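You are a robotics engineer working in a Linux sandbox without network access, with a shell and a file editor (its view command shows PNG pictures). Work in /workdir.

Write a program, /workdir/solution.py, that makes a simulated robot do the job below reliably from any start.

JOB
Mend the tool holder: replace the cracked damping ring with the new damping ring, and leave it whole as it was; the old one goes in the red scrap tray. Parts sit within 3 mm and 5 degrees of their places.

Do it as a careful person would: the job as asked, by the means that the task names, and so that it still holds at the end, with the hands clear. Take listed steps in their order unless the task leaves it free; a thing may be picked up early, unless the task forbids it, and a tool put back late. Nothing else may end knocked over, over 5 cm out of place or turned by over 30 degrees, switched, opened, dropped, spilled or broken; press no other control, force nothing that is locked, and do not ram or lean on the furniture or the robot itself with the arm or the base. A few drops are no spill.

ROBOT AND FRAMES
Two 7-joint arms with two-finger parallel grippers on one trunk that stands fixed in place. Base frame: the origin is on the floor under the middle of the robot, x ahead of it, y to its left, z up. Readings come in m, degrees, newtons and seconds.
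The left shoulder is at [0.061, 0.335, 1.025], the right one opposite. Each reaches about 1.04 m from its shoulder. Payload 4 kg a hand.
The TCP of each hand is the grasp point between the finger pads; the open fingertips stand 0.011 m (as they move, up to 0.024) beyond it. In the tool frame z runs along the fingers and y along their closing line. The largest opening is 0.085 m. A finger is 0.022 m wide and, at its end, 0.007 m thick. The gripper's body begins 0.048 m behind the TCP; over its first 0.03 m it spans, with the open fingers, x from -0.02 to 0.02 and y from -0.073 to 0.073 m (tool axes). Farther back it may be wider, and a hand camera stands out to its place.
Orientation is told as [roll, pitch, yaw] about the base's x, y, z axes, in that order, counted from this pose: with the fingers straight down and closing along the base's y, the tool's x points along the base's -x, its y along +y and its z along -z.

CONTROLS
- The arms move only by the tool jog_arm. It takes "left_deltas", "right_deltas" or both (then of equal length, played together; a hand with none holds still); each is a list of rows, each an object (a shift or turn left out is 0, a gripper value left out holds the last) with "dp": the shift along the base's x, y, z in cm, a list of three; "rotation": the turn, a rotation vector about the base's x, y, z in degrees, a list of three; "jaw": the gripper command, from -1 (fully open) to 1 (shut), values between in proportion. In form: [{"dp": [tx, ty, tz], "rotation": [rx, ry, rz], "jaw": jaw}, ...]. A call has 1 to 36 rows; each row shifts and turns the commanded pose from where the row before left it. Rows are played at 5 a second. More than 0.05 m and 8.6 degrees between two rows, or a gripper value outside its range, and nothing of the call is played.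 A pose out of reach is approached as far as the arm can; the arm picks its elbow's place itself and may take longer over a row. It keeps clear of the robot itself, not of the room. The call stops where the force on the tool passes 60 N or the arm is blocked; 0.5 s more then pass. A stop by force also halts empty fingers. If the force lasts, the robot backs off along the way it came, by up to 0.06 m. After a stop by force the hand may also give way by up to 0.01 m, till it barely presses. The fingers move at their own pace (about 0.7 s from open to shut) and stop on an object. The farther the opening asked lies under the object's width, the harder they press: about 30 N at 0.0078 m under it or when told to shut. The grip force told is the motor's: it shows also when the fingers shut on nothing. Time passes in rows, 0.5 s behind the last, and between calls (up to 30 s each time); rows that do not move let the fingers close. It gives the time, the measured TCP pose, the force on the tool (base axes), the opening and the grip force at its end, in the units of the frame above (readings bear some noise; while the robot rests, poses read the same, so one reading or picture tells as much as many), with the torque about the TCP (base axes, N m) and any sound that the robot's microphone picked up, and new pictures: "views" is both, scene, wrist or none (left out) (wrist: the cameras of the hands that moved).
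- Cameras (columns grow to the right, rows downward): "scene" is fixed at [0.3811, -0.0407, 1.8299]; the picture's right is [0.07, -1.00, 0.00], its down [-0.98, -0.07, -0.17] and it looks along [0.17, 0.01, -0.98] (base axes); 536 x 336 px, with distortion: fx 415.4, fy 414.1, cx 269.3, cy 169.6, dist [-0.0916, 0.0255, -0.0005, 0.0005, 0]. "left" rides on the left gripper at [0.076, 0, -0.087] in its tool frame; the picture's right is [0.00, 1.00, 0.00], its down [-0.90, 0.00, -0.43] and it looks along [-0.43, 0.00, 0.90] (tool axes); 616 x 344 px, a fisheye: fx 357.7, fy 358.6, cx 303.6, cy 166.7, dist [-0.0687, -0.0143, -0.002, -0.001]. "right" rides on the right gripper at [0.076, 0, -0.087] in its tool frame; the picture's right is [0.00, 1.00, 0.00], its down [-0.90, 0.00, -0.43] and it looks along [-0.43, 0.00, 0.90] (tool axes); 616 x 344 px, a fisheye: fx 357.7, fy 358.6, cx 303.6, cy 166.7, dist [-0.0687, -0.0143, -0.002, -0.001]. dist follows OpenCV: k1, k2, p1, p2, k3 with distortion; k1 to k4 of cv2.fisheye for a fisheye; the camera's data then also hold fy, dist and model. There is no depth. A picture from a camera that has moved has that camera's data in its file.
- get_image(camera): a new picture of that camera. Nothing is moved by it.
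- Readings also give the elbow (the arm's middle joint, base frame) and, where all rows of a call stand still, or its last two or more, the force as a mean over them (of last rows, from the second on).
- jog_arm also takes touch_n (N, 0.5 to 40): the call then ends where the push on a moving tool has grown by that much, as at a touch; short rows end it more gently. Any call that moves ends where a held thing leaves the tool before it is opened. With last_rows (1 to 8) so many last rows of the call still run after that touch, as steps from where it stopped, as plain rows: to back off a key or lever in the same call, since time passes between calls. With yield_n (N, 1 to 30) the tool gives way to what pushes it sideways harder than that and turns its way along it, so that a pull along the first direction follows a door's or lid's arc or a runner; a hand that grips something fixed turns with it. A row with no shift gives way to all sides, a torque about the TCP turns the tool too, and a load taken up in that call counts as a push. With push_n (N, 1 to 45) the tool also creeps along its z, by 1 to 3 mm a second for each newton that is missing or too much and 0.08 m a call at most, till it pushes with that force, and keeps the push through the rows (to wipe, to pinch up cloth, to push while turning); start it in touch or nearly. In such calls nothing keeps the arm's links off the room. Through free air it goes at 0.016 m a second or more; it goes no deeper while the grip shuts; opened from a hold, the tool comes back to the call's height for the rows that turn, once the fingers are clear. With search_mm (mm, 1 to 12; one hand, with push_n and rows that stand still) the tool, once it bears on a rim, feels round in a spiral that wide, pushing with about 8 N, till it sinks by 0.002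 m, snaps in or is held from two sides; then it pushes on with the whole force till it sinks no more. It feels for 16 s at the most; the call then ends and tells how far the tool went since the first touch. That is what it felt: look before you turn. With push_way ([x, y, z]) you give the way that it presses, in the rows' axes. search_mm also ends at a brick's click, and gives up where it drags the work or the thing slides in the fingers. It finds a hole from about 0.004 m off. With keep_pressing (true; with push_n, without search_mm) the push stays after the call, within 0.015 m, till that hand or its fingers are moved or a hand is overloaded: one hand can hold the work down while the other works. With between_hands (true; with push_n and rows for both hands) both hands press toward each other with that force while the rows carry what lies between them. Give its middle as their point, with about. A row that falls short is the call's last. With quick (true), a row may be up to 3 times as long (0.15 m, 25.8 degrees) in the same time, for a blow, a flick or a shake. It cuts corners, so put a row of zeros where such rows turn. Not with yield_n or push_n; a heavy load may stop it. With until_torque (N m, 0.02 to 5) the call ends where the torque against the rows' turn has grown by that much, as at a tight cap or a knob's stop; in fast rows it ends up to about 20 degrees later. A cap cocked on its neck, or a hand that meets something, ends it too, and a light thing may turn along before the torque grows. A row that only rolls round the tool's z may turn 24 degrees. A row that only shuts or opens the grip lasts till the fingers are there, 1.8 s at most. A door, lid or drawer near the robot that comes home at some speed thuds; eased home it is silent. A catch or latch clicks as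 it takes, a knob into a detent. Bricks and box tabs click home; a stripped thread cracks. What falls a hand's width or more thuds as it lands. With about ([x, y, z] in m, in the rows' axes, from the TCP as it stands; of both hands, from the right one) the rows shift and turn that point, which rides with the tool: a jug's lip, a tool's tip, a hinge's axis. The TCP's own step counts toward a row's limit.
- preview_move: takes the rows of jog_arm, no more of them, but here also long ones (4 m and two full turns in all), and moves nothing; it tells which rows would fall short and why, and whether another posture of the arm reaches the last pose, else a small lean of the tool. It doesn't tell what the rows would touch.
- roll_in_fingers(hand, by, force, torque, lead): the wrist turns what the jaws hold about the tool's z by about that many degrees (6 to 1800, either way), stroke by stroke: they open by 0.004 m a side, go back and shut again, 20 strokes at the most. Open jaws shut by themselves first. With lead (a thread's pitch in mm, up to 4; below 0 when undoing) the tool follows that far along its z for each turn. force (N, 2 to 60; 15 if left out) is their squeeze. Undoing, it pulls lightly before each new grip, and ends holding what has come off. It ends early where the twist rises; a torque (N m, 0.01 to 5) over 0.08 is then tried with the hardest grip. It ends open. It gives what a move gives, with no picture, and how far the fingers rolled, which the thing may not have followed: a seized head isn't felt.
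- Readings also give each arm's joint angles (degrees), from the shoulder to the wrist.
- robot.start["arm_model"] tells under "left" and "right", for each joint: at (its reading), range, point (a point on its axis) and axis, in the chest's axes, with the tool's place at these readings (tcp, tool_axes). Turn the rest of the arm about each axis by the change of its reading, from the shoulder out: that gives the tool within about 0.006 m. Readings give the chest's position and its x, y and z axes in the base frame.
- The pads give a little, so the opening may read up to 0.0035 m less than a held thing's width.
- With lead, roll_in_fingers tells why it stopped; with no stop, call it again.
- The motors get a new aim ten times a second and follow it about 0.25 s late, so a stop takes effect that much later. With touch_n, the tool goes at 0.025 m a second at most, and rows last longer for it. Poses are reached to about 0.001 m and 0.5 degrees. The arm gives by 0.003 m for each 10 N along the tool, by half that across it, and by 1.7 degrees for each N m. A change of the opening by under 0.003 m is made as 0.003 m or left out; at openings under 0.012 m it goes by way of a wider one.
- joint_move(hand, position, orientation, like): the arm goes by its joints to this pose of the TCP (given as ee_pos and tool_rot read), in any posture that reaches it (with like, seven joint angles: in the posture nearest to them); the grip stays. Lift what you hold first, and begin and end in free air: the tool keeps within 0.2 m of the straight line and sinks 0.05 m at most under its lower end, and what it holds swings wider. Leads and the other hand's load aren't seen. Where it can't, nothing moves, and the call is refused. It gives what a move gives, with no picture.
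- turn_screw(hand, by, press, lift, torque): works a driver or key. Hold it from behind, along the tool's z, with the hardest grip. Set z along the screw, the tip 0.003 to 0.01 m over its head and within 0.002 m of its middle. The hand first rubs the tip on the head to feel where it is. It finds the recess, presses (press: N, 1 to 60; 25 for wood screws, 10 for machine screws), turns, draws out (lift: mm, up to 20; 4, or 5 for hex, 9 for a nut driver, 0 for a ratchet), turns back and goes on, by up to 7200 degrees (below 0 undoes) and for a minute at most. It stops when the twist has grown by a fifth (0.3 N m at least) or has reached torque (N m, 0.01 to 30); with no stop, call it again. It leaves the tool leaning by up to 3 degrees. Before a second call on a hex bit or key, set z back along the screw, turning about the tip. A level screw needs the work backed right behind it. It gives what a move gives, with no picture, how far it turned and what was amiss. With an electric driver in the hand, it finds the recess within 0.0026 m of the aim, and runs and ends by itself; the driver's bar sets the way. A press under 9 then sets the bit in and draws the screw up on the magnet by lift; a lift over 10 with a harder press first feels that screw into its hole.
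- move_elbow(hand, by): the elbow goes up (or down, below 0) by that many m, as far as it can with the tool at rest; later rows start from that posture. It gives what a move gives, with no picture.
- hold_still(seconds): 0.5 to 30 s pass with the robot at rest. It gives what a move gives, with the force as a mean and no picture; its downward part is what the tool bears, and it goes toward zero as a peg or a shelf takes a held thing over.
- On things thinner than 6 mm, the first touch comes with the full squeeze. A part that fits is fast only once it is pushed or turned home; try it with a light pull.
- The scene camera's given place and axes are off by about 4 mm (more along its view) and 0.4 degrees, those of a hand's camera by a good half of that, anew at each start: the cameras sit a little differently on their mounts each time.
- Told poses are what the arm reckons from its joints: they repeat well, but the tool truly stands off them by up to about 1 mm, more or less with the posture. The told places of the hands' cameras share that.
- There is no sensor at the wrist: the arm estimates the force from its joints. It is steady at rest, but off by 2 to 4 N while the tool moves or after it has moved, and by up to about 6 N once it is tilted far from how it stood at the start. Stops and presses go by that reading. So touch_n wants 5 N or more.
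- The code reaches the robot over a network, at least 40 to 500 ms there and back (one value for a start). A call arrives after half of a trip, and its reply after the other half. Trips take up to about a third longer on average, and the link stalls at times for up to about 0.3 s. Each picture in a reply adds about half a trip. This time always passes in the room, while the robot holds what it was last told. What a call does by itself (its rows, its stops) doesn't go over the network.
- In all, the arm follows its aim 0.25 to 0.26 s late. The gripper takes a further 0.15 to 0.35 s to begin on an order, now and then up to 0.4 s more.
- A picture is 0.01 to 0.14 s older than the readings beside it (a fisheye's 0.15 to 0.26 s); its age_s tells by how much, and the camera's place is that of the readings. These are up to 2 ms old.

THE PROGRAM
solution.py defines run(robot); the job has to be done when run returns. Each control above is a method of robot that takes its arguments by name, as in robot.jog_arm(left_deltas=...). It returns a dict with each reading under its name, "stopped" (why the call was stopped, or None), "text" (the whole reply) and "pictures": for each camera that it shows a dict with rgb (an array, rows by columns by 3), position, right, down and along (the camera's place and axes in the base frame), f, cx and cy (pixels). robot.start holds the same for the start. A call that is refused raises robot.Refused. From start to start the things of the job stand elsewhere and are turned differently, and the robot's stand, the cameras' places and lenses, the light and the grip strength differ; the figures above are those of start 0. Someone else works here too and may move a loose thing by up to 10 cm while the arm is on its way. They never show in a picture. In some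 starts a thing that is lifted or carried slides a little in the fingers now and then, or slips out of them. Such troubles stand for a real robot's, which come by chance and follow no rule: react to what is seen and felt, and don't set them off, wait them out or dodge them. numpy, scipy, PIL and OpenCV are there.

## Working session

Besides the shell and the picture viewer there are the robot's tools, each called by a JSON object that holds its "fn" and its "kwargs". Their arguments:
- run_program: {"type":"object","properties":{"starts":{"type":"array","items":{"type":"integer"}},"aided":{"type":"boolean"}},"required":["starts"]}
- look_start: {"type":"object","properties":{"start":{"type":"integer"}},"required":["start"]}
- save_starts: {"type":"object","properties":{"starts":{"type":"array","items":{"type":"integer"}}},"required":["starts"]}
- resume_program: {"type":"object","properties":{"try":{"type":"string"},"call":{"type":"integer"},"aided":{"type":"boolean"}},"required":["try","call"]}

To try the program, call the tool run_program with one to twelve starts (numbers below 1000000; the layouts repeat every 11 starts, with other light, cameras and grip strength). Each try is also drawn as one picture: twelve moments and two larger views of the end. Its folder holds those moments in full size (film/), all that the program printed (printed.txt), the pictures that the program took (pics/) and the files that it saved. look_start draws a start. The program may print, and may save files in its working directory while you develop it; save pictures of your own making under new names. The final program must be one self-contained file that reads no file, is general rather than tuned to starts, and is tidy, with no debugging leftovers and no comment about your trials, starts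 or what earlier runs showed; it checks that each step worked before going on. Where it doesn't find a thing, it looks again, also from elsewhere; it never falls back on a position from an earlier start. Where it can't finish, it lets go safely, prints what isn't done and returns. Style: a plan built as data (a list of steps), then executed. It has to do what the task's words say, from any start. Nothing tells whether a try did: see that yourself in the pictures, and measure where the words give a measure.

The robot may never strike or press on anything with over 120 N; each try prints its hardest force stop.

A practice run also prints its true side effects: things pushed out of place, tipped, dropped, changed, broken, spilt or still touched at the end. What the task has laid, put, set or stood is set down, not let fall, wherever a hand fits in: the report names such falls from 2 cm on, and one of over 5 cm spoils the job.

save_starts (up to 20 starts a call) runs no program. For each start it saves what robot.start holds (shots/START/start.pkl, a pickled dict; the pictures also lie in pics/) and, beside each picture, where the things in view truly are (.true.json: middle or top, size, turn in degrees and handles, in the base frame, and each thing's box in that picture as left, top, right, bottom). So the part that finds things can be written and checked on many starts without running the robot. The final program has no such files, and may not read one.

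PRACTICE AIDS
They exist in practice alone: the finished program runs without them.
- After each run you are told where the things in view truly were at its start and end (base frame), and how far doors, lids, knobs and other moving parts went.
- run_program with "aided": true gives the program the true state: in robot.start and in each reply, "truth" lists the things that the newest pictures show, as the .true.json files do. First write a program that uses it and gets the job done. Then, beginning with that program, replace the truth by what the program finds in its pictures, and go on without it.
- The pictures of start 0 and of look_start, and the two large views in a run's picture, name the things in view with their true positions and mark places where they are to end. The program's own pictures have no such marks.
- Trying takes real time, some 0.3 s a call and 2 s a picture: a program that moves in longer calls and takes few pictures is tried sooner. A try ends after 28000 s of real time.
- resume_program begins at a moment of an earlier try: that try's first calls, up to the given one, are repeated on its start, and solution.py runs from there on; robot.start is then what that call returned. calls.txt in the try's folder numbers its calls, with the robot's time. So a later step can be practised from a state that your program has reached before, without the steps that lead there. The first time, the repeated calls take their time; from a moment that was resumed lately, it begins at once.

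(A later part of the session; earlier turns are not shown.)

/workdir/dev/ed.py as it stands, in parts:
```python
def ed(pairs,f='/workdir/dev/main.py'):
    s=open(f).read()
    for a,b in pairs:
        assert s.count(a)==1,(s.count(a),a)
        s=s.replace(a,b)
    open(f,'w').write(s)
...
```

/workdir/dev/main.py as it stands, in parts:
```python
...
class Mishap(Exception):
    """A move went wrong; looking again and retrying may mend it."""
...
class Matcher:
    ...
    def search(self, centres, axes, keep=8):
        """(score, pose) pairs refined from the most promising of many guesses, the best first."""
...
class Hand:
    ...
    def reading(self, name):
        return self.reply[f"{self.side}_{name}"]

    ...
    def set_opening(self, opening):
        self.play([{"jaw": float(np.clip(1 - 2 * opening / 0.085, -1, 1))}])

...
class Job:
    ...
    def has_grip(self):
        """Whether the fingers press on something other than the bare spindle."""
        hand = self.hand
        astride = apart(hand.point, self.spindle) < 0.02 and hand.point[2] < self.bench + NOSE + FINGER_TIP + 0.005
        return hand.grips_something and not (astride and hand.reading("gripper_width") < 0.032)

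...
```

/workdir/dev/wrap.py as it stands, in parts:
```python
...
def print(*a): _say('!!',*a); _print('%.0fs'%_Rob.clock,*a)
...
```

```bash
cd /workdir && sed -n 790,1150p dev/main.py
```

```text
    def travel(self, goal):
        """Goes up, across and down to a pose; nearer the shoulder where the wrist needs that to turn."""
        self.rise()
        hand, above = self.hand, at_height(goal, max(self.clear_height(), goal.point[2]))
        for by in np.arange(0, 0.21, 0.04):
            way = [hand.drawn_in(hand.pose, by), hand.drawn_in(above, by)] * bool(by) + [above]
            if hand.can_follow(way + [goal]):
                break
        else:
            self.failed.append(goal)
            raise Mishap("a pose is out of reach")
        for pose in way:
            self.move_safely(pose)
        if goal.point[2] < above.point[2]:
            self.move_safely(goal, 0.02)

    def withdraw(self):
        """Goes up and a little toward the shoulder."""
        self.rise()
        point = at_height(self.hand.drawn_in(self.hand.pose, 0.08), self.bench + 0.22).point
        options = [(lean, Reach(point, self.hand.easy_yaw(point), lean)) for lean in range(0, 61, 10)]
        self.travel(self.choose(options, 0.085))

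    def view(self, point, yaw, height=NOSE + 0.04):
        """A picture from straight above a point."""
        self.rise()
        if not self.held and self.hand.reading("gripper_width") < 0.06:
            self.hand.set_opening(0.075)
        heights = [self.clear_height()] * bool(self.held) or [self.bench + height, self.bench + height + 0.04]
        self.travel(self.choose([(abs(turn) + 3 * lean + 1000 * z, Reach(np.array([*point[:2], z]), yaw + turn, lean))
                                 for turn, lean, z in product(range(-180, 180, 15), range(0, 51, 10), heights)], 0.075))
        return self.hand.look()

    def off_the_floor(self, goal, spot):
        """Raises a Reach till the fingertips stay over the mat or the tray's floor."""
        lean = np.radians(goal.lean)
        return at_height(goal, max(goal.point[2], self.floor(spot) + 0.023 * np.cos(lean) + 0.011 * abs(np.sin(lean))))

    def grasp(self, part, pose, yaw, lean, flat_lean):
        """The Reach that takes a part; `flat_lean` is the hand's lean while the part lies flat on the mat."""
        if abs(lean) < 5 and tilt(pose.axis) < 8:
            point = pose.centre + part.depth * UP
        else:
            aim = pose.centre + max(0.0095 - part.half, 0) * pose.axis      # keeps the tips off what it rests on
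            point = aim + tool_axes(yaw, lean) @ [5 * MM * np.clip(flat_lean / 25, -1, 1), 0, -0.016]
        return self.off_the_floor(Reach(point, yaw, lean), pose.centre)

    def choose_grasp(self, part, pose, opening):
        """Yaw, lean and flat lean of a grasp from which the part can be stood up, or else be laid on its side."""
        if self.threaded(pose) and tilt(pose.axis) < 8:
            return self.work_yaw, 0, 0
        yaws = [self.work_yaw + turn for turn in range(-180, 180, 15)]
        yaws += [bearing(pose.axis), bearing(pose.axis) + 180]
        options, grasps = [], {}
        for yaw, lean in product(yaws, range(-50, 51, 5)):
            forward, sideways, _ = tool_axes(yaw, 0).T @ pose.axis * [-1, 1, 1]
            tipped = np.degrees(np.arctan2(forward, pose.axis[2]))
            if abs(sideways) > 0.45:
                continue
            if abs(tipped) > 125:
                flat_lean, next_lean = lean, wrap(lean - tipped + 90 * np.sign(lean or 1))
            else:
                flat_lean = next_lean = lean - tipped
            if part is OLD_RING and abs(tipped) < 30:
                next_lean = 0
            goal = self.grasp(part, pose, yaw, lean, flat_lean)
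            cost = 0.3 * abs(wrap(yaw - self.work_yaw)) + 500 * abs(sideways) + 60 * (lean != 0)
            options.append((cost + (lean ** 2 + next_lean ** 2) / 12 + 150 * (abs(next_lean) > 62), goal))
            grasps[yaw, lean] = flat_lean
        goal = self.choose(options, opening, part, 0 if self.threaded(pose) else opening - max(part.grip, 0.028))
        return goal.yaw, goal.lean, grasps[goal.yaw, goal.lean]

    def take(self, part):
        """Takes a part that has just been located, and lifts it clear."""
        hand, pose = self.hand, self.poses[part]
        opening = 2 * part.radius + 0.018
        angles = self.choose_grasp(part, pose, opening)
        goal = self.grasp(part, pose, *angles)
        self.failed.append(goal)
        self.doubtful.add(part)
        hand.set_opening(opening)
        if not self.threaded(pose):
            self.travel(at_height(goal, goal.point[2] + 0.05))
            closer = self.recognise(part, hand.look(), trust=1.5)
            if closer is None or apart(closer.centre, pose.centre) > 0.008:
                raise Mishap(f"the {part.name} has moved")
            if abs(closer.axis[2]) > 0.999:
                pose = self.poses[part] = closer
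                goal = self.grasp(part, pose, *angles)
        self.move_safely(at_height(goal, hand.point[2]), 0.01)
        if hand.move_vertically(goal.point[2], 0.005, touch_n=9) and hand.point[2] > goal.point[2] + 6 * MM:
            raise Mishap("the fingers met something")
        hand.set_opening(part.grip)
        hand.play([{}] * 4)
        if not self.has_grip():
            hand.set_opening(opening)
            raise Mishap(f"the fingers missed the {part.name}")
        self.held, self.in_hand = part, Pose(hand.axes.T @ (pose.centre - hand.point), hand.axes.T @ pose.axis)
        self.misses = 0
        del self.poses[part]
        if slant(pose.axis) > 8 and not self.threaded(pose):        # it leant on something
            self.clutter |= apart(GRID, pose.centre) < part.radius
        self.rise(hand.point[2] + 0.012, 0.004)
        self.failed.pop()
        self.doubtful.discard(part)
        self.rise(pace=0.005 if self.threaded(pose) else 0.015)

    def examine_load(self):
        """Measures how the held part sits in the fingers, and returns the picture."""
        hand, part = self.hand, self.held
        picture = hand.look()
        self.check_stop("")
        if part is not OLD_RING:
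            width = hand.reading("gripper_width") + PAD_GIVE
            narrowed = max(0, 1 - width / (2 * part.radius)) if part is not SLEEVE else 0
            squash = hand.axes @ np.diag([1 + 0.15 * narrowed, 1 - narrowed, 1]) @ hand.axes.T
            matcher = Matcher(part, [picture], squash=squash)
            score, pose = max((matcher.refine(self.load(), *doubt) for doubt in ((1.5 * MM, 2), (5 * MM, 10))),
                              key=lambda match: match[0])
            if score > 0.8 * self.SURE[part]:
                self.in_hand = Pose(hand.axes.T @ (pose.centre - hand.point) * [1, 0, 1], hand.axes.T @ pose.axis)
        return picture

    def load(self):
        """The held part's pose."""
        return Pose(self.hand.point + self.hand.axes @ self.in_hand.centre, self.hand.axes @ self.in_hand.axis)

    def upright_lean(self):
        """The lean of the hand that stands the held part upright."""
        x, _, z = self.in_hand.axis
        lean = np.degrees(np.arctan2(x, -z))
        return lean if abs(lean) > 3 else 0

    def holding_at(self, centre, yaw, lean):
        return Reach(centre - tool_axes(yaw, lean) @ self.in_hand.centre, yaw, lean)

    def let_go(self):
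        part, self.held = self.held, None
        self.poses[part] = self.load()
        self.hand.set_opening(2 * part.radius + 0.016)
        self.rise()

    def choose_placing(self, spots):
        """A Reach that rests the held part on one of (cost, spot): upright, or else on its side for a new grasp."""
        part, lean, options = self.held, self.upright_lean(), []
        side = np.sign(lean) * (abs(lean) > 72)
        lean = np.clip(wrap(lean - 90 * side), -50, 50)
        for turn, (cost, spot) in product(range(-180, 180, 20), spots):
            yaw = self.work_yaw + turn
            axis = tool_axes(yaw, lean) @ self.in_hand.axis
            rest = Pose(np.array([*spot, self.floor(spot) + stand_height(part, axis)]), axis)
            goal = self.off_the_floor(self.holding_at(rest.centre, yaw, lean), spot)
            later = [self.grasp(part, rest, yaw, -45 * side, 45 * side)] if side else []
            options.append((cost + 0.6 * abs(turn) + 60 * (turn != 0), goal, *later))
        return self.choose(options, 2 * part.radius + 0.018, part)

    def free_spots(self):
        """(cost, spot) for roomy places on the mat, away from the bench's edge and near the holder."""
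        free = self.seen & (self.heights(self.held) < self.bench + MM)
        free &= cv2.dilate(np.uint8(self.clutter), disc(0.015)) == 0
        room = cv2.distanceTransform(np.uint8(free), cv2.DIST_L2, 5)[::5, ::5] * CELL
        spots = GRID[::5, ::5]
        forward = (self.spindle - spots) @ unit(self.spindle)
        cost = 1000 * apart(spots, self.spindle) + 4000 * np.maximum(0.065 - room, 0)
        cost += 3000 * np.maximum(forward - 0.04, 0)
        usable = (forward < 0.08) & (room > self.held.radius + 0.005) & (apart(spots, self.hand.shoulder) < 0.65)
        return sorted(zip(cost[usable], spots[usable]), key=lambda pair: pair[0])[:250]

    def set_down(self, goal):
        self.travel(at_height(goal, goal.point[2] + 0.018))
        stop = self.hand.move_vertically(goal.point[2] - MM, 0.004, touch_n=6)
        if "left the tool" in stop:
            self.check_stop(stop)
            self.hand.move_vertically(goal.point[2] - MM, 0.004, touch_n=6)
        self.let_go()

    def put_on_mat(self):
        self.examine_load()
        for _ in range(3):
            goal = self.choose_placing(self.free_spots())
            self.travel(at_height(goal, self.clear_height()))
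            picture = self.examine_load()
            if self.held is NEW_RING or NEW_RING in self.poses and self.threaded(self.poses[NEW_RING]):
                break
            self.note_new_ring(picture)
            if NEW_RING not in self.poses or apart(self.poses[NEW_RING].centre, goal.point) > 0.07:
                break
        spot = goal.point + tool_axes(goal.yaw, goal.lean) @ self.in_hand.centre
        self.set_down(self.choose_placing([(0, spot[:2])]))

    def put_in_tray(self):
        self.locate_tray()
        self.set_down(self.choose_placing([(0, self.tray.centre)]))

    def put_on_spindle(self):
        """Threads the held part onto the spindle; one held askew is first stood on the mat."""
        hand, part = self.hand, self.held
        aside = AIMS[self.misses % len(AIMS)] * MM * tool_axes(self.work_yaw, 0)[:, 0]
        self.examine_load()
        for gap in (0.022, 0.008, 0.003):
            lean = self.upright_lean()
            entry = self.holding_at(self.on_spindle(NOSE + gap + part.half) + aside, self.work_yaw, lean)
            if abs(lean) > 15 or not hand.reaches(entry):
                return self.put_on_mat()
            if gap > 0.02:
                self.travel(entry)
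            else:
                self.move_safely(entry, 0.005)
            if gap > 0.005:
                self.examine_load()
        home = self.holding_at(self.on_spindle(part.seat + (2.5 if part is CAP else 0.5) * MM), self.work_yaw, lean)
        stop = hand.move_vertically(home.point[2], 0.003, touch_n=12 if part is NEW_RING else 7)
        if stop and hand.point[2] > entry.point[2] - 7 * MM and hand.grips_something:
            hand.push_down(8, search_mm=5)
            if hand.point[2] > entry.point[2] - 6 * MM:
                self.misses += 1
                self.check_stop("")
                raise Mishap(f"the {part.name} doesn't go onto the spindle")
        if hand.point[2] > home.point[2] + 1.5 * MM and hand.grips_something:
            hand.move_vertically(home.point[2], 0.003, touch_n=12)
        self.let_go()

    def push_along_spindle(self, part):
        """Pushes down a part that hangs on the spindle, with a finger on each side of it."""
        hand, pose = self.hand, self.poses[part]
        yaw = bearing(pose.axis) + 90 if tilt(pose.axis) > 5 else self.work_yaw
        yaw = self.work_yaw + (yaw - self.work_yaw + 90) % 180 - 90
        top = max(pose.centre[2] + stand_height(part, pose.axis), self.bench + NOSE)
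        hand.set_opening(0.036)
        self.travel(Reach(np.array([*self.spindle, max(self.clear_height(), top + FINGER_TIP + 0.005)]), yaw, 0))
        hand.move_vertically(self.bench + part.seat + part.half + FINGER_TIP + MM, 0.004, touch_n=18)
        self.rise(top + FINGER_TIP + 0.01)

    def press_cap(self, force, lowest):
        """Presses the cap with the fingertips, from a touch or from `lowest`; returns the TCP's height under 20 N."""
        hand = self.hand
        self.travel(Reach(self.on_spindle(CAP.seat + CAP.half + FINGER_TIP + 0.014), self.work_yaw, 0))
        hand.set_opening(0.02)
        hand.move_vertically(lowest, 0.002, touch_n=6)
        hand.push_down(force)
        hand.push_down(20)
        height = hand.point[2]
        hand.move_vertically(height + 0.015, 0.01)
        return height

    def repeat(self, part, is_done, deliver):
        """Looks at a part and carries it on, till it is where it belongs."""
        pushes = 0
        for _ in range(TRIES):
            try:
                if not self.held:
                    pose = self.locate(part)
                    if is_done(pose):
                        return
                    hangs = self.threaded(pose) and not self.seated(part, pose)
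                    if hangs and pushes < PUSHES and (part.tint or part is SLEEVE and tilt(pose.axis) < 8):
                        pushes += 1
                        self.push_along_spindle(part)
                        continue
                    pushes = 0
                    self.take(part)
                deliver()
            except Mishap as mishap:
                print(f"  {mishap}; trying again")
        raise Unfinished(f"the {part.name} isn't in its place after {TRIES} tries")

    # -- the steps of the plan

    def survey(self):
        for hand in self.hands:
            hand.stand_aside()
        self.first_scene = self.scene()
        picture = next((picture for picture in self.overviews() if self.read_bench(picture)), None)
        if picture is None:
            raise Unfinished("the holder or the tray is nowhere to be seen")
        self.map_clutter(picture)
        self.hand = min(self.hands, key=lambda hand: apart(hand.shoulder, self.spindle))
        self.work_yaw = self.hand.easy_yaw(self.on_spindle(0))

    def measure_spindle(self):
        """Finds the spindle's axis, and the error of the camera's mount from views with the hand turned."""
        hand = self.hand
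        guesses = np.array(list(product(*[np.arange(-0.032, 0.033, 0.004)] * 2, np.arange(-0.04, 0.041, 0.01))))
        for twist in (0, 60, -60):
            matcher = Matcher(CAP, [self.view(self.spindle, self.work_yaw + twist, 0.2)])
            score, pose = matcher.search(self.on_spindle(CAP.seat) + guesses, np.tile(UP, (len(guesses), 1)))[0]
            if score > self.SURE[CAP] and tilt(pose.axis) < 10:
                break
        else:
            raise Unfinished("the dust cap isn't on the holder")
        self.spindle, self.bench = pose.centre[:2], pose.centre[2] - CAP.seat
        views = []
        for twist in (90, -90, 0, 60, -60, 120, -120):
            picture = self.view(self.spindle, self.work_yaw + twist)
            matcher = Matcher(CAP, [picture])
            matches = [matcher.refine(Pose(self.on_spindle(CAP.seat), UP), spread, 0) for spread in (4 * MM, 8 * MM)]
            score, pose = max(matches, key=lambda match: match[0])
            self.map_clutter(picture)
            if score > self.SURE[CAP]:
                views.append((hand.axes, pose.centre))
            if len(views) == 3:
                break
        else:
            raise Unfinished("the dust cap can't be measured")
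        equations = np.vstack([np.c_[np.eye(3, 2), -axes] for axes, _ in views])
        seen = np.concatenate([centre for _, centre in views])
        self.spindle = np.linalg.lstsq(equations, seen, rcond=None)[0][:2]
        self.pressed_height = self.press_cap(20, self.bench + CAP.seat + 0.015)
        self.bench = self.pressed_height - FINGER_TIP - CAP.half - CAP.seat
        solution = np.linalg.lstsq(equations, seen - np.tile(UP * (self.bench + CAP.seat), 3), rcond=None)[0]
        self.spindle, hand.camera_error = solution[:2], solution[2:]
        self.poses.update({part: Pose(self.on_spindle(part.seat), UP) for part in (OLD_RING, SLEEVE, CAP)})

    def park(self, part):
        self.repeat(part, lambda pose: tilt(pose.axis) < 8 and apart(pose.centre, self.spindle) > 0.08
                    and beyond_rim(self.tray, pose.centre) > 0, self.put_on_mat)

    def scrap(self, part):
        def lies_in_tray(pose):
            if self.threaded(pose):
                return False
            self.locate_tray()
            return beyond_rim(self.tray, pose.centre) < -0.02 and tilt(pose.axis) < 12
        self.repeat(part, lies_in_tray, self.put_in_tray)

    def fit(self, part):
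        self.repeat(part, lambda pose: self.seated(part, pose), self.put_on_spindle)

    def press_home(self, part):
        """Presses till the cap has snapped in, or stands as low as it did before it was taken off."""
        for force in (20, 28, 35):
            gap = self.press_cap(force, self.pressed_height + 4 * MM) - self.pressed_height
            self.fit(part)
            if gap < (2.5 if "snap" in self.hand.last_sound else 0.6) * MM:
                return
        raise Unfinished(f"the {part.name} doesn't snap home")

    def clear_away(self):
        """Sets down what is held and takes the hand away from the work."""
        for _ in range(3):
            try:
                if self.held:
                    self.put_on_mat()
                if self.work_yaw is not None:
                    self.withdraw()
                return
            except (Mishap, self.robot.Refused) as trouble:
                print(f"  {trouble}")


def run(robot):
    job = Job(robot)
    for number, (words, step, *arguments) in enumerate(PLAN):
        try:
            getattr(job, step)(*arguments)
        except (Unfinished, Mishap, robot.Refused) as trouble:
            print(f"Stopped: {trouble}. Not done: " + "; ".join(words for words, *_ in PLAN[number:]) + ".")
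            break
    else:
        print("The holder is mended and the cracked ring is in the scrap tray.")
    job.clear_away()
```

```bash
cd /workdir && cat dev/mk.sh dev/f5.py dev/f2.py dev/f3.py; cat dev/ed.py; cat dev/ends.py; cat dev/ev.sh dev/lg.sh dev/fmt.sh
```

```text
cd /workdir; cat dev/main.py dev/wrap.py $1 > solution.py; python3 -m pyflakes dev/main.py 2>/dev/null; python3 -c "import ast;ast.parse(open('solution.py').read())"
_left={OLD_RING:3,NEW_RING:2}
def _drop(j,*a):
    p=j.held
    if not _left.get(p): return
    _left[p]-=1; g=_F['rng']
    c,s=np.cos(j.tray.angle),np.sin(j.tray.angle); R=np.array([[c,-s],[s,c]])
    while True:
        k=g.integers(2); sg=g.choice([-1,1]); loc=g.uniform(-1,1,2)*TRAY_SIDES/2*0.8; d=g.uniform(-0.016,0.016)
        loc[k]=sg*(TRAY_SIDES[k]/2+d); xy=j.tray.centre+R@loc
        if apart(xy,j.spindle)<0.135 and (j.spindle-xy)@unit(j.spindle)<0.11: break
    goal=j.choose([(abs(t)*0.1,j.holding_at(np.array([*xy,j.bench+TRAY_RIM+p.half+0.008]),j.work_yaw+t,0)) for t in range(-90,91,15)],0.058,p)
    j.travel(goal)
    _say('!! FAULT',p.name,xy*1000,'%.0f'%(d*1000))
    j.hand.set_opening(0.058); j.check_stop('left the tool')
_patch(Job,'put_in_tray',_drop); _patch(Job,'put_on_spindle',_drop)
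# practice only: topple parts on purpose, and stand some on their heads
_S=dict(top=set(),inv=set(),blind=False)
_TOP={'dust cap':0.5,'locking sleeve':1.0,'new ring':0.0,'cracked ring':0.0};_INV=0.5
_sd=Job.set_down
def _set_down(j,goal):
    n=j.held.name
    if n not in _S['top']:
        _S['top'].add(n)
        if _F['rng'].random()<_TOP[n]:
            _say('!! FAULT topple',n)
            opts=[(_F['rng'].random()*300,Reach(np.array([*goal.point[:2],j.bench+0.085]),j.work_yaw+t,62)) for t in range(-180,180,20)]
            j.travel(j.choose(opts,0.07,j.held)); j.hand.set_opening(0.075); j.check_stop('left the tool')
    _sd(j,goal); _S['blind']=False
Job.set_down=_set_down
_cg=Job.choose_grasp
def _choose_grasp(j,part,pose,opening):
    _S['flip']=False
    if abs(pose.axis[2])<0.3 and part.name not in _S['inv']:
        _S['inv'].add(part.name)
        if _F['rng'].random()<_INV: _say('!! FAULT invert',part.name); _S['flip']=True; pose=Pose(pose.centre,-pose.axis)
    return _cg(j,part,pose,opening)
Job.choose_grasp=_choose_grasp
_tk=Job.take
def _take(j,part):
    _tk(j,part)
    if _S['flip']: j.in_hand=Pose(j.in_hand.centre,-j.in_hand.axis); _S['blind']=True
Job.take=_take
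_el=Job.examine_load
Job.examine_load=lambda j: j.hand.look() if _S['blind'] else _el(j)
_lg=Job.let_go
def _let_go(j):
    part=j.held; _lg(j)
    if _S['blind']: j.doubtful.add(part); _S['blind']=False
Job.let_go=_let_go
_P={'dust cap':0.35,'locking sleeve':0.35,'new ring':0.35,'cracked ring':0.45};_MAXF=4
def ed(pairs,f='/workdir/dev/main.py'):
    s=open(f).read()
    for a,b in pairs:
        assert s.count(a)==1,(s.count(a),a)
        s=s.replace(a,b)
    open(f,'w').write(s)
def between(a,b,new,f='/workdir/dev/main.py'):
    s=open(f).read(); assert s.count(a)==1,(s.count(a),a); i=s.index(a); j=s.index(b,i)
    open(f,'w').write(s[:i]+new+s[j:])
"""Last wrist picture of the finished holder for each try: ends.py RUNPREFIX"""
import sys,glob,json,cv2,numpy as np
sys.path.insert(0,'/workdir/dev')
from mont import mont
ims=[]
for r in sorted(glob.glob('/workdir/runs/%s*'%sys.argv[1])):
    fs=[f for f in sorted(glob.glob(r+'/pics/*.png')) if 'scene' not in f]
    im=cv2.imread(fs[int(sys.argv[2]) if len(sys.argv)>2 else -3])[40:290,190:420]
    im=np.clip(255*(im/255.)**0.7,0,255).astype(np.uint8)
    cv2.putText(im,r.split('start')[1],(3,14),0,0.5,(0,255,255),1); ims.append(im)
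mont(ims,cols=6,sc=1)
# events only: ev.sh run part-word
grep -E "FAULT|SEARCH|INSPECT|REC|CHANGES|HELD|!!|== |T $2" /workdir/runs/$1/log.txt | sh /workdir/dev/fmt.sh | awk '{ if ($1=="T") {last=$0} else { if (last) print last; last=""; print } }'
# usage: lg.sh run from to  (call numbers)
awk -v a=$2 -v b=$3 '{n=$1+0; if($3=="jog"||$3=="joi"||$3=="hol")c=n} c>=a&&c<=b' /workdir/runs/$1/log.txt | sed 's/  */ /g;s/\[ /[/g;s/\. / /g;s/\.\]/]/g;s/-0 /0 /g;s/ jog//;s/the force on the tool changed by as much/TOUCH/;'"s/{'views': 'wrist'}/V/;s/'touch_n': /t/" | cut -c1-150
sed 's/  */ /g;s/\[ /[/g;s/\. / /g;s/\.\]/]/g;s/-0 /0 /g;s/ jog//;s/the force on the tool changed by as much/TOUCH/;'"s/{'views': 'wrist'}/V/;s/'touch_n': /t/" | cut -c1-150
```

```bash
cd /workdir && cat dev/wrap.py | head -120; ls runs | tail -12; grep -h "cracked" runs/048*/log.txt | head -20
```

```text
# ======== development only
import pickle, time, traceback
_N={'dust cap':CAP,'locking sleeve':SLEEVE,'cracked damping ring':OLD_RING,'new damping ring':NEW_RING}
_OUT=[];_LOG=[];_T={};_J=[None]
np.set_printoptions(precision=1,suppress=True,linewidth=250)
def _say(*a): _OUT.append(' '.join(map(str,a)))
_print=print
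def print(*a): _say('!!',*a); _print('%.0fs'%_Rob.clock,*a)
class _Rob:
    clock=0;n=0
    def __init__(s,r): s.r=r; s.start=r.start; s.Refused=r.Refused; s.note(r.start)
    def note(s,r):
        _Rob.clock=r.get('clock',_Rob.clock)
        for t in r.get('truth',[]):
            k=_N.get(t['name'],t['name'])
            if k in _N.values() or k=='red scrap tray':
                o=_T.get(k); j=_J[0]
                if o and (np.linalg.norm(np.array(o['centre'])-t['centre'])>0.0015 or abs(o['tilt']-t['tilt'])>2): _say('        T',t['name'],t['centre'],'yaw',t['yaw'],'tilt',t['tilt'])
                _T[k]=t
    def __getattr__(s,name):
        def f(**kw):
            r=_fault(s.r,name,kw); _Rob.n+=name!='preview_move'
            if name=='preview_move':
                if 'every row' not in r['text']: _say('    PREVIEW',r['text'][:110].replace('\n',' '))
                return r
            h=kw.get('hand') or ('left' if 'left_deltas' in kw else 'right' if 'right_deltas' in kw else None)
            if h and name!='preview_move':
                o={k:v for k,v in kw.items() if k in('touch_n','push_n','search_mm','views')}
                _say('%3d %5.1f'%(_Rob.n,r['clock']),name[:3],np.array(r[h+'_ee_pos'])*1000,np.round(r[h+'_tool_rot']),'F',np.round(r[h+'_ft_force']),'w %.1f gf %.1f'%(r[h+'_gripper_width']*1000,r[h+'_gripper_force']),o or '',(r['stopped'] or '').split(': ',1)[-1][:40],r.get('heard') or '','SHORT' if 'out of reach' in r['text'] else '')
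            s.note(r)
            if r.get('pictures'): _LOG.append(dict(n=_Rob.n,side=h,r={k:v for k,v in r.items() if k!='text'},tag='',T={getattr(k,'name',k):v for k,v in _T.items()}))
            return r
        return f
def _err(part,pose):
    t=_T.get(part)
    if pose is None: return None
    return str(pose.centre*1000)+' tilt %.0f dir %.0f'%(tilt(pose.axis),bearing(pose.axis))+(' ERR %s ttilt %s'%((pose.centre-t['centre'])*1000,t['tilt']) if t else '')
def _state(j): return dict(bench=j.bench,spindle=j.spindle,tray=tuple(j.tray),cam=j.hand.camera_error,poses={p.name:tuple(v) for p,v in j.poses.items()},in_hand=j.in_hand and tuple(j.in_hand),work_yaw=j.work_yaw)
def _patch(cls,name,before=None,after=None):
    f=getattr(cls,name)
    def g(s,*a,**k):
        if before: before(s,*a,**k)
        r=f(s,*a,**k)
        if after: after(s,r,*a,**k)
        return r
    setattr(cls,name,g)
_SC=[]
_patch(Matcher,'refine',after=lambda s,r,*a,**k:_SC.append(round(float(r[0]),2)))
def _b(j,part,pic,**k): _SC.clear(); _LOG[-1].update(tag='rec',part=part.name,around=j.hand.point,state=_state(j))
_patch(Job,'recognise',_b,lambda j,r,part,*a,**k:_say('    REC',part.name,_SC,_err(part,r)))
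def _g(j,r,part,around,reach,*a):
    if reach>0.05: _LOG[-1].update(tag='rec',part=part.name,around=around,state=_state(j))
    else: _LOG[-1].update(tag='inspect',part=part.name,around=around,state=_state(j))
_patch(Job,'guesses',after=_g)
_patch(Matcher,'search',after=lambda m,r,*a,**k:_say('    SEARCH',m.part.name,len(m.pictures),' '.join('%.2f@%.0f,%.0f,%.0f/%.0f'%(s,*p.centre*1000,tilt(p.axis)) for s,p in r[:4])))
_patch(Job,'inspect',after=lambda j,r,part,*a:_say('    INSPECT',part.name,_err(part,r)))
def _e(j,r):
    h=j.hand; _LOG[-1].update(tag='held',part=j.held.name,state=_state(j))
    _say('    HELD',j.held.name,_SC,j.in_hand.centre*1000,'lean %.0f'%j.upright_lean(),_err(j.held,Pose(h.point+h.axes@j.in_hand.centre,h.axes@j.in_hand.axis)))
_patch(Job,'examine_load',lambda j:_SC.clear(),_e)
_patch(Job,'locate_tray',after=lambda j,r:_say('    TRAY',j.tray.centre*1000,j.tray.sides*1000,_T.get('red scrap tray',{}).get('centre')))
_patch(Job,'survey',lambda j:_J.__setitem__(0,j),lambda j,r:_say('    SURVEY',j.bench,j.spindle*1000,j.hand.side,[p.name for p in j.poses]))
_patch(Job,'measure_spindle',lambda j:_SC.clear(),lambda j,r:_say('    MEASURE',_SC,'%.4f'%j.bench,j.spindle*1000,j.hand.camera_error*1000))
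_patch(Job,'changes',after=lambda j,r,*a:_say('    CHANGES',np.array(r)*1000))
for _n in ('park','scrap','fit','press_home','take','push_along_spindle'): _patch(Job,_n,lambda j,p,*a,_n=_n:_say('==',_n,p.name))
_P={};_MAXF=0;_F=dict(n=0,jaw=0)
def _fault(r,name,kw):
    j=_J[0]; key=next((k for k in kw if k.endswith('_deltas')),None)
    if name=='jog_arm':
        rows=kw[key]
        for row in rows: _F['jaw']=row.get('jaw',_F['jaw'])
        if j and j.held and len(rows)>=4 and 'dp' in rows[0] and len(kw)==1 and _F['n']<_MAXF and _F['rng'].random()<_P.get(j.held.name,0):
            _F['n']+=1; k=int(_F['rng'].integers(0,len(rows)-2)); _say('!! FAULT',j.held.name,k,len(rows))
            rows=[dict(x) for x in rows[:k+4]]; rows[k]['jaw']=1-2*(2*j.held.radius+0.007)/0.085
            r.jog_arm(**{key:rows}); out=r.jog_arm(**{key:[{'jaw':_F['jaw']}]}); _Rob.n+=1
            out['stopped']='the held thing left the tool'; return out
    return getattr(r,name)(**kw)
_run=run
def run(robot):
    _F['rng']=np.random.default_rng(int(robot.start['pictures']['scene']['rgb'][::9,::9].sum()))
    try: _run(_Rob(robot))
    finally:
        open('log.txt','w').write('\n'.join(_OUT)+'\n'); pickle.dump(_LOG,open('log2.pkl','wb'))
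045_start5910
045_start6011
045_start6112
046_start5506
047_start2001
047_start2002
047_start2003
047_start2004
048_start2001
048_start2002
048_start2003
048_start2004
== scrap cracked ring
    REC cracked ring [2.31, 2.29] [619.2  39.7 910.2] tilt 0 dir 0 ERR [-0.8 -0.3 -1.8] ttilt 0
== take cracked ring
        T cracked damping ring [0.62, 0.04, 0.924] yaw -90.0 tilt 2
        T cracked damping ring [0.62, 0.04, 1.0] yaw -88.0 tilt 0
        T cracked damping ring [0.597, 0.098, 1.0] yaw -103.0 tilt 0
        T cracked damping ring [0.597, 0.098, 0.887] yaw -103.0 tilt 0
!! FAULT cracked ring [596.8  99. ] 15
        T cracked damping ring [0.601, 0.106, 0.869] yaw -82.0 tilt 37
!!   the cracked ring slipped out; trying again
    SEARCH cracked ring 1 3.58@601,106,871/35 3.58@601,106,870/35 3.58@601,106,870/35 3.40@602,104,874/39
    SEARCH cracked ring 2 2.97@600,106,868/37 2.97@600,106,868/38 2.97@600,106,868/38 2.97@600,106,868/38
    INSPECT cracked ring [600.2 106.4 868.2] tilt 37 dir -88 ERR [-0.8  0.4 -0.8] ttilt 37
== take cracked ring
    REC cracked ring [3.01] [599.9 106.4 870.9] tilt 38 dir -88 ERR [-1.1  0.4  1.9] ttilt 37
    SEARCH cracked ring 1 3.59@601,106,871/38 3.58@601,105,872/38 3.58@601,105,872/38 3.58@601,105,872/38
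    SEARCH cracked ring 2 3.00@600,106,868/37 3.00@600,106,868/37 3.00@600,106,868/37 3.00@600,106,868/37
    INSPECT cracked ring [600.1 106.3 868.3] tilt 37 dir -88 ERR [-0.9  0.3 -0.7] ttilt 37
== take cracked ring
    REC cracked ring [3.01] [600.1 106.4 871.3] tilt 39 dir -89 ERR [-0.9  0.4  2.3] ttilt 37
```

```bash
cd /workdir && cat > dev/widths.py <<'E'
import glob,re,numpy as np,collections
W=collections.defaultdict(list)
for f in sorted(glob.glob('runs/0[3-4]*/log.txt')):
    part=None
    for l in open(f):
        if l.startswith('== take'): part=l[8:].strip()
        m=re.search(r'w ([\d.]+) gf ([\d.]+)',l)
        if m and part and float(m[2])>0.5: W[part].append((float(m[1]),f.split('/')[1],l.split()[0]))
for p,w in W.items():
    a=np.array([x[0] for x in w]); print(p,len(a),np.histogram(a,[0,3,8,12,16,20,23,25,27,29,31,33,36,40,44,50,60])[0])
    print('   ',sorted({(x[1],round(x[0])) for x in w if 8<x[0]<26}))
E
python3 dev/widths.py; grep -h "== " runs/048_start2001/log.txt | head -3; head -30 runs/044_start300/calls.txt
```

```text
dust cap 1217 [  0   0   0   0   9  41   0   0   0   0   0   0 539 628   0   0]
    [('034_start23', 20), ('035_start18', 20), ('035_start19', 20), ('035_start20', 20), ('035_start21', 21), ('035_start22', 21), ('035_start24', 20), ('040_start2000', 21), ('040_start2008', 20), ('040_start2022', 20), ('040_start2040', 20), ('040_start2048', 21), ('040_start2058', 20), ('041_start2027', 20), ('041_start2042', 20), ('041_start2052', 20), ('041_start2064', 21), ('041_start6', 20), ('042_start25', 20), ('042_start44', 20), ('042_start45', 20), ('042_start46', 20), ('042_start50', 20), ('042_start52', 20), ('042_start54', 21), ('043_start43', 20), ('043_start48', 20), ('046_start5506', 20), ('047_start2004', 20), ('048_start2001',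 20)]
locking sleeve 1301 [   0    0    0    0    0    0    0    0    0    0    0    0    1    0
    3 1297]
    []
cracked ring 612 [ 14   1   3  15   3   5  30   8 176 152  10   0   3   0 189   0]
    [('042_start22', 25), ('042_start43', 22), ('042_start45', 25), ('042_start52', 10), ('042_start52', 12), ('042_start52', 14), ('042_start52', 22), ('043_start22', 25), ('048_start2001', 18), ('048_start2003', 12), ('048_start2004', 14), ('048_start2004', 15), ('048_start2004', 19), ('048_start2004', 20)]
new ring 601 [  0   0   0   0   0   0   0   0   0   0   0   0   0 537  61   1]
    []
== park dust cap
== take dust cap
== park locking sleeve
1 8.4 s joint_move
2 16.3 s joint_move
3 16.3 s get_image
4 16.5 s get_image
5 17.3 s preview_move
6 21.9 s jog_arm
7 22.9 s jog_arm
8 24.7 s preview_move
9 27.9 s jog_arm
10 28.9 s jog_arm
11 29.8 s preview_move
12 35.3 s jog_arm
13 36.2 s jog_arm
14 37.3 s preview_move
15 40.5 s jog_arm
16 41.5 s jog_arm
17 42.5 s preview_move
18 43.6 s jog_arm
19 45.2 s jog_arm
20 48.0 s jog_arm
21 50.6 s jog_arm
22 53.2 s jog_arm
23 54.2 s jog_arm
24 55.0 s jog_arm
25 56.6 s jog_arm
26 56.8 s preview_move
27 57.8 s jog_arm
28 58.8 s jog_arm
29 60.6 s jog_arm
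30 61.6 s jog_arm
```

```bash
cd /workdir && for r in 042_start43 042_start45 042_start52 042_start22; do echo "#### $r"; awk '/== scrap/{p=1} /== fit new/{p=0} p' runs/$r/log.txt | grep -E "w (1[0-9]|2[0-5])\.|!!|== " | sh dev/fmt.sh | head -22; done
```

```text
#### 042_start43
== scrap cracked ring
== take cracked ring
!! FAULT cracked ring 0 4
!! the cracked ring slipped out; trying again
== push_along_spindle cracked ring
== take cracked ring
!! FAULT cracked ring 1 4
105 235.2 [621.3 40.3 1012.5] [0 0 152] F [0 0 0] w 21.6 gf 0.8 the held thing left the tool; the comman 
!! the cracked ring slipped out; trying again
!! Stopped: the cracked ring is nowhere to be seen Not done: put the cracked ring in the scrap tray; fit the new ring; fit the locking sleeve; fit the
#### 042_start45
== scrap cracked ring
== take cracked ring
!! FAULT cracked ring 1 4
!! FAULT cracked ring 5 16
 77 164.9 [520.2 -9.9 977.5] [0 0 -144] F [1 -3 -1] w 25.0 gf 41.6 the held thing left the tool 
 78 166.4 [520.1 -9.8 977.5] [0 0 -144] F [1 -4 -1] w 25.0 gf 41.7 
!! the cracked ring slipped out; trying again
== take cracked ring
== scrap cracked ring
!! The holder is mended and the cracked ring is in the scrap tray.
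#### 042_start52
== scrap cracked ring
== take cracked ring
!! FAULT cracked ring 1 4
!! the cracked ring slipped out; trying again
== push_along_spindle cracked ring
== push_along_spindle cracked ring
== push_along_spindle cracked ring
== take cracked ring
!! FAULT cracked ring 0 4
167 347.5 [453.3 -537.2 892.8] [0 0 164] F [2 -3 1] w 10.1 gf 36.9 the held thing left the tool 
168 348.9 [453.1 -536.8 892.7] [0 0 164] F [1 -3 1] w 10.1 gf 36.9 
!! the cracked ring slipped out; trying again
== take cracked ring
185 394.2 [453.7 -516.7 883.4] [-1 0 104] F [3 -1 8] w 22.1 gf 36.9 
186 395.5 [454 -516.7 883.9] [-1 0 104] F [3 -1 9] w 22.1 gf 36.6 
187 396.9 [450.3 -517.6 890.2] [0 0 103] F [2 -3 -1] w 14.5 gf 36.8 
188 397.9 [450.2 -517.7 896.4] [0 0 103] F [0 -2 -2] w 14.5 gf 37.1 
189 400.3 [450.9 -517.7 1024.2] [0 0 103] F [1 -2 -2] w 14.1 gf 36.3 
190 402.9 [558.4 -333.1 1022.8] [0 0 164] F [1 -3 -2] w 13.7 gf 36.9 
191 403.9 [558.3 -333.4 1022.9] [0 0 164] F [1 -3 -2] w 13.7 gf 37.1 V 
192 405.4 [595 -340.4 1023.4] [0 -5 164] F [1 -2 -0] w 12.0 gf 36.7 
193 406.8 [594.9 -340.3 1023.6] [0 -5 164] F [1 -2 -0] w 12.0 gf 36.5 
#### 042_start22
== scrap cracked ring
== take cracked ring
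!! FAULT cracked ring 0 4
!! FAULT cracked ring 3 16
!! the cracked ring slipped out; trying again
== push_along_spindle cracked ring
== take cracked ring
!! FAULT cracked ring 7 16
101 231.1 [618.8 -59.6 988.1] [0 0 -154] F [0 3 2] w 24.8 gf 21.8 the held thing left the tool 
102 232.6 [618.8 -59.6 988.1] [0 0 -154] F [0 3 2] w 24.8 gf 21.8 
103 234.2 [619.4 -59.4 988.1] [0 -2 -154] F [3 6 -16] w 24.8 gf 21.7 
104 236.4 [620.1 -58.7 988.2] [0 -3 -154] F [0 2 2] w 24.8 gf 21.8 the arm was blocked (hand on something o 
105 237.9 [620.1 -58.7 988.2] [0 -4 -154] F [1 0 2] w 24.8 gf 21.9 
!! the hand met something; trying again
106 239.0 [620.6 -58.5 988.2] [0 -5 -154] F [5 3 -16] w 24.8 gf 22.1 
107 240.6 [621.1 -58.6 988.2] [0 -7 -154] F [-2 0 1] w 24.8 gf 21.6 the arm was blocked (hand on something o 
108 242.1 [621.1 -58.6 988.2] [0 -7 -154] F [0 0 1] w 24.8 gf 21.9 
!! the hand met something; trying again
109 243.1 [622 -58 988] [0 -9 -154] F [5 2 -14] w 24.8 gf 22.0 
110 244.8 [622.4 -57.7 988.1] [-1 -11 -154] F [-4 1 1] w 24.8 gf 21.4 the arm was blocked (hand on something o 
111 246.3 [622.4 -57.7 988.1] [-1 -11 -154] F [-2 2 1] w 24.8 gf 22.2 
!! the hand met something; trying again
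```

```bash
cd /workdir && cat > dev/widths2.py <<'E'
import glob,re,numpy as np,collections
out=[]
for f in sorted(glob.glob('runs/0[3-4]*/log.txt')):
    part=None;w=[]
    for l in open(f):
        if l.startswith('== take'): part=l[8:].strip()
        m=re.search(r'w ([\d.]+) gf ([\d.]+)',l)
        if m and part=='cracked ring' and float(m[2])>5 and 25.5<float(m[1])<36: w.append((float(m[1]),float(m[2])))
    if w: w=np.array(w); out.append((np.median(w[:,1]),w[:,0].min(),w[:,0].max()))
for o in sorted(out)[::2]: print('%.0f: %.1f-%.1f'%o,end=' | ')
E
python3 dev/widths2.py
```

```text
19: 31.3-31.3 | 20: 30.8-30.8 | 20: 30.0-30.0 | 22: 30.0-30.8 | 22: 30.0-30.0 | 23: 30.0-30.0 | 24: 29.5-29.5 | 25: 29.3-29.6 | 25: 29.5-29.5 | 26: 28.4-28.9 | 27: 28.9-28.9 | 27: 29.2-29.2 | 30: 28.3-28.3 | 31: 28.4-28.4 | 32: 28.0-28.0 | 32: 28.1-28.1 | 33: 27.6-27.6 | 34: 27.6-27.6 | 35: 27.5-27.5 | 36: 27.2-27.6 | 36: 27.1-27.1 | 37: 27.3-27.5 | 37: 27.3-27.3 | 38: 27.6-27.6 | 
```

```bash
cd /workdir && for r in 048_start2001 048_start2003 048_start2004; do echo "#### $r"; awk '/== scrap/{p=1} /== fit new/{p=0} p' runs/$r/log.txt | grep -B2 -E "w (1[0-9]|2[0-5])\.. gf [1-9]" | sh dev/fmt.sh | head -24; done
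```

```text
#### 048_start2001
124 284.8 [529.4 109.4 1036.5] [0 0 152] F [1 -1 -1] w 28.5 gf 22.7 
 T cracked damping ring [0.526, 0.111, 1.005] yaw 155.0 tilt 38
125 287.2 [528.3 110.5 914.3] [0 0 152] F [0 1 -2] w 17.7 gf 1.6 the held thing left the tool; the comman 
#### 048_start2003
143 313.4 [514.2 60.5 934.5] [0 0 -130] F [0 0 -0] w 67.1 gf 0.0 
144 316.2 [513.4 60.8 883.4] [0 0 -130] F [0 1 1] w 67.1 gf 0.2 {t9} 
145 317.8 [512.4 66.4 885.1] [0 0 -130] F [-1 9 0] w 12.3 gf 37.3 
 T cracked damping ring [0.487, 0.046, 0.874] yaw 23.0 tilt 90
 T red scrap tray [0.44, 0.093, 0.861] yaw -66.0 tilt 0
146 319.2 [512 66.5 885.1] [0 0 -130] F [-1 9 1] w 12.3 gf 37.3 
147 320.7 [514.3 61.6 895.7] [0 0 -130] F [-1 2 -2] w 12.1 gf 35.8 
#### 048_start2004
111 249.4 [433 -346.7 936.3] [0 0 -92] F [-1 2 0] w 64.8 gf 0.0 
112 252.3 [433.2 -347.1 885.2] [0 0 -92] F [0 3 -1] w 64.8 gf 0.0 {t9} 
113 258.0 [435 -345.9 886.6] [0 0 -91] F [3 4 -1] w 20.1 gf 26.3 
 T cracked damping ring [0.437, -0.365, 0.874] yaw 105.0 tilt 90
 T red scrap tray [0.491, -0.331, 0.861] yaw -161.0 tilt 0
114 259.5 [435.3 -345.8 886.6] [0 0 -91] F [4 4 -2] w 20.1 gf 25.6 
115 261.0 [435.1 -344.7 896.1] [0 0 -91] F [6 6 -7] w 19.2 gf 25.5 
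 T cracked damping ring [0.436, -0.366, 0.882] yaw 102.0 tilt 90
 T red scrap tray [0.491, -0.331, 0.87] yaw -162.0 tilt 6
116 261.9 [435.1 -344.9 898.3] [0 0 -91] F [6 6 -7] w 19.2 gf 25.9 
 T cracked damping ring [0.436, -0.366, 0.884] yaw 100.0 tilt 90
 T red scrap tray [0.491, -0.331, 0.872] yaw -162.0 tilt 7
117 264.4 [432.8 -347.2 1026.7] [0 0 -92] F [-2 3 -2] w 14.9 gf 25.7 
--
 T cracked damping ring [0.431, -0.369, 1.011] yaw 88.0 tilt 89
 T red scrap tray [0.492, -0.352, 1.0] yaw 178.0 tilt 10
118 267.6 [470.7 -363.8 1024.5] [0 0 -167] F [-1 2 -6] w 14.9 gf 25.1 
 T cracked damping ring [0.449, -0.367, 1.008] yaw 13.0 tilt 89
 T red scrap tray [0.481, -0.422, 0.997] yaw 103.0 tilt 11
119 269.9 [474.2 -363.2 917.2] [1 1 -166] F [2 0 25] w 14.3 gf 25.9 
--
 T cracked damping ring [0.466, -0.363, 0.932] yaw 11.0 tilt 92
 T red scrap tray [0.477, -0.424, 0.914] yaw 104.0 tilt 65
120 271.0 [476.5 -363 910.9] [1 1 -167] F [10 2 34] w 14.3 gf 25.5 
```

```bash
cd /workdir && python3 - <<'E'
import sys; sys.path.insert(0,'dev')
from ed import ed
ed([("""PAD_GIVE = 0.0005
""","""PAD_GIVE = 0.0005
LEAST_GRASP = 0.023             # narrower than this, the fingers have a part by its wall or with something else
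"""),
("""        if not self.has_grip():
            hand.set_opening(opening)
            raise Mishap(f"the fingers missed""","""        if not self.has_grip() or hand.reading("gripper_width") < LEAST_GRASP:
            hand.set_opening(opening)
            raise Mishap(f"the fingers missed""")])
E
awk 'length>120{print FILENAME": "FNR": "length}' dev/main.py; sh dev/mk.sh dev/f5.py
```

```text
(no output)
```

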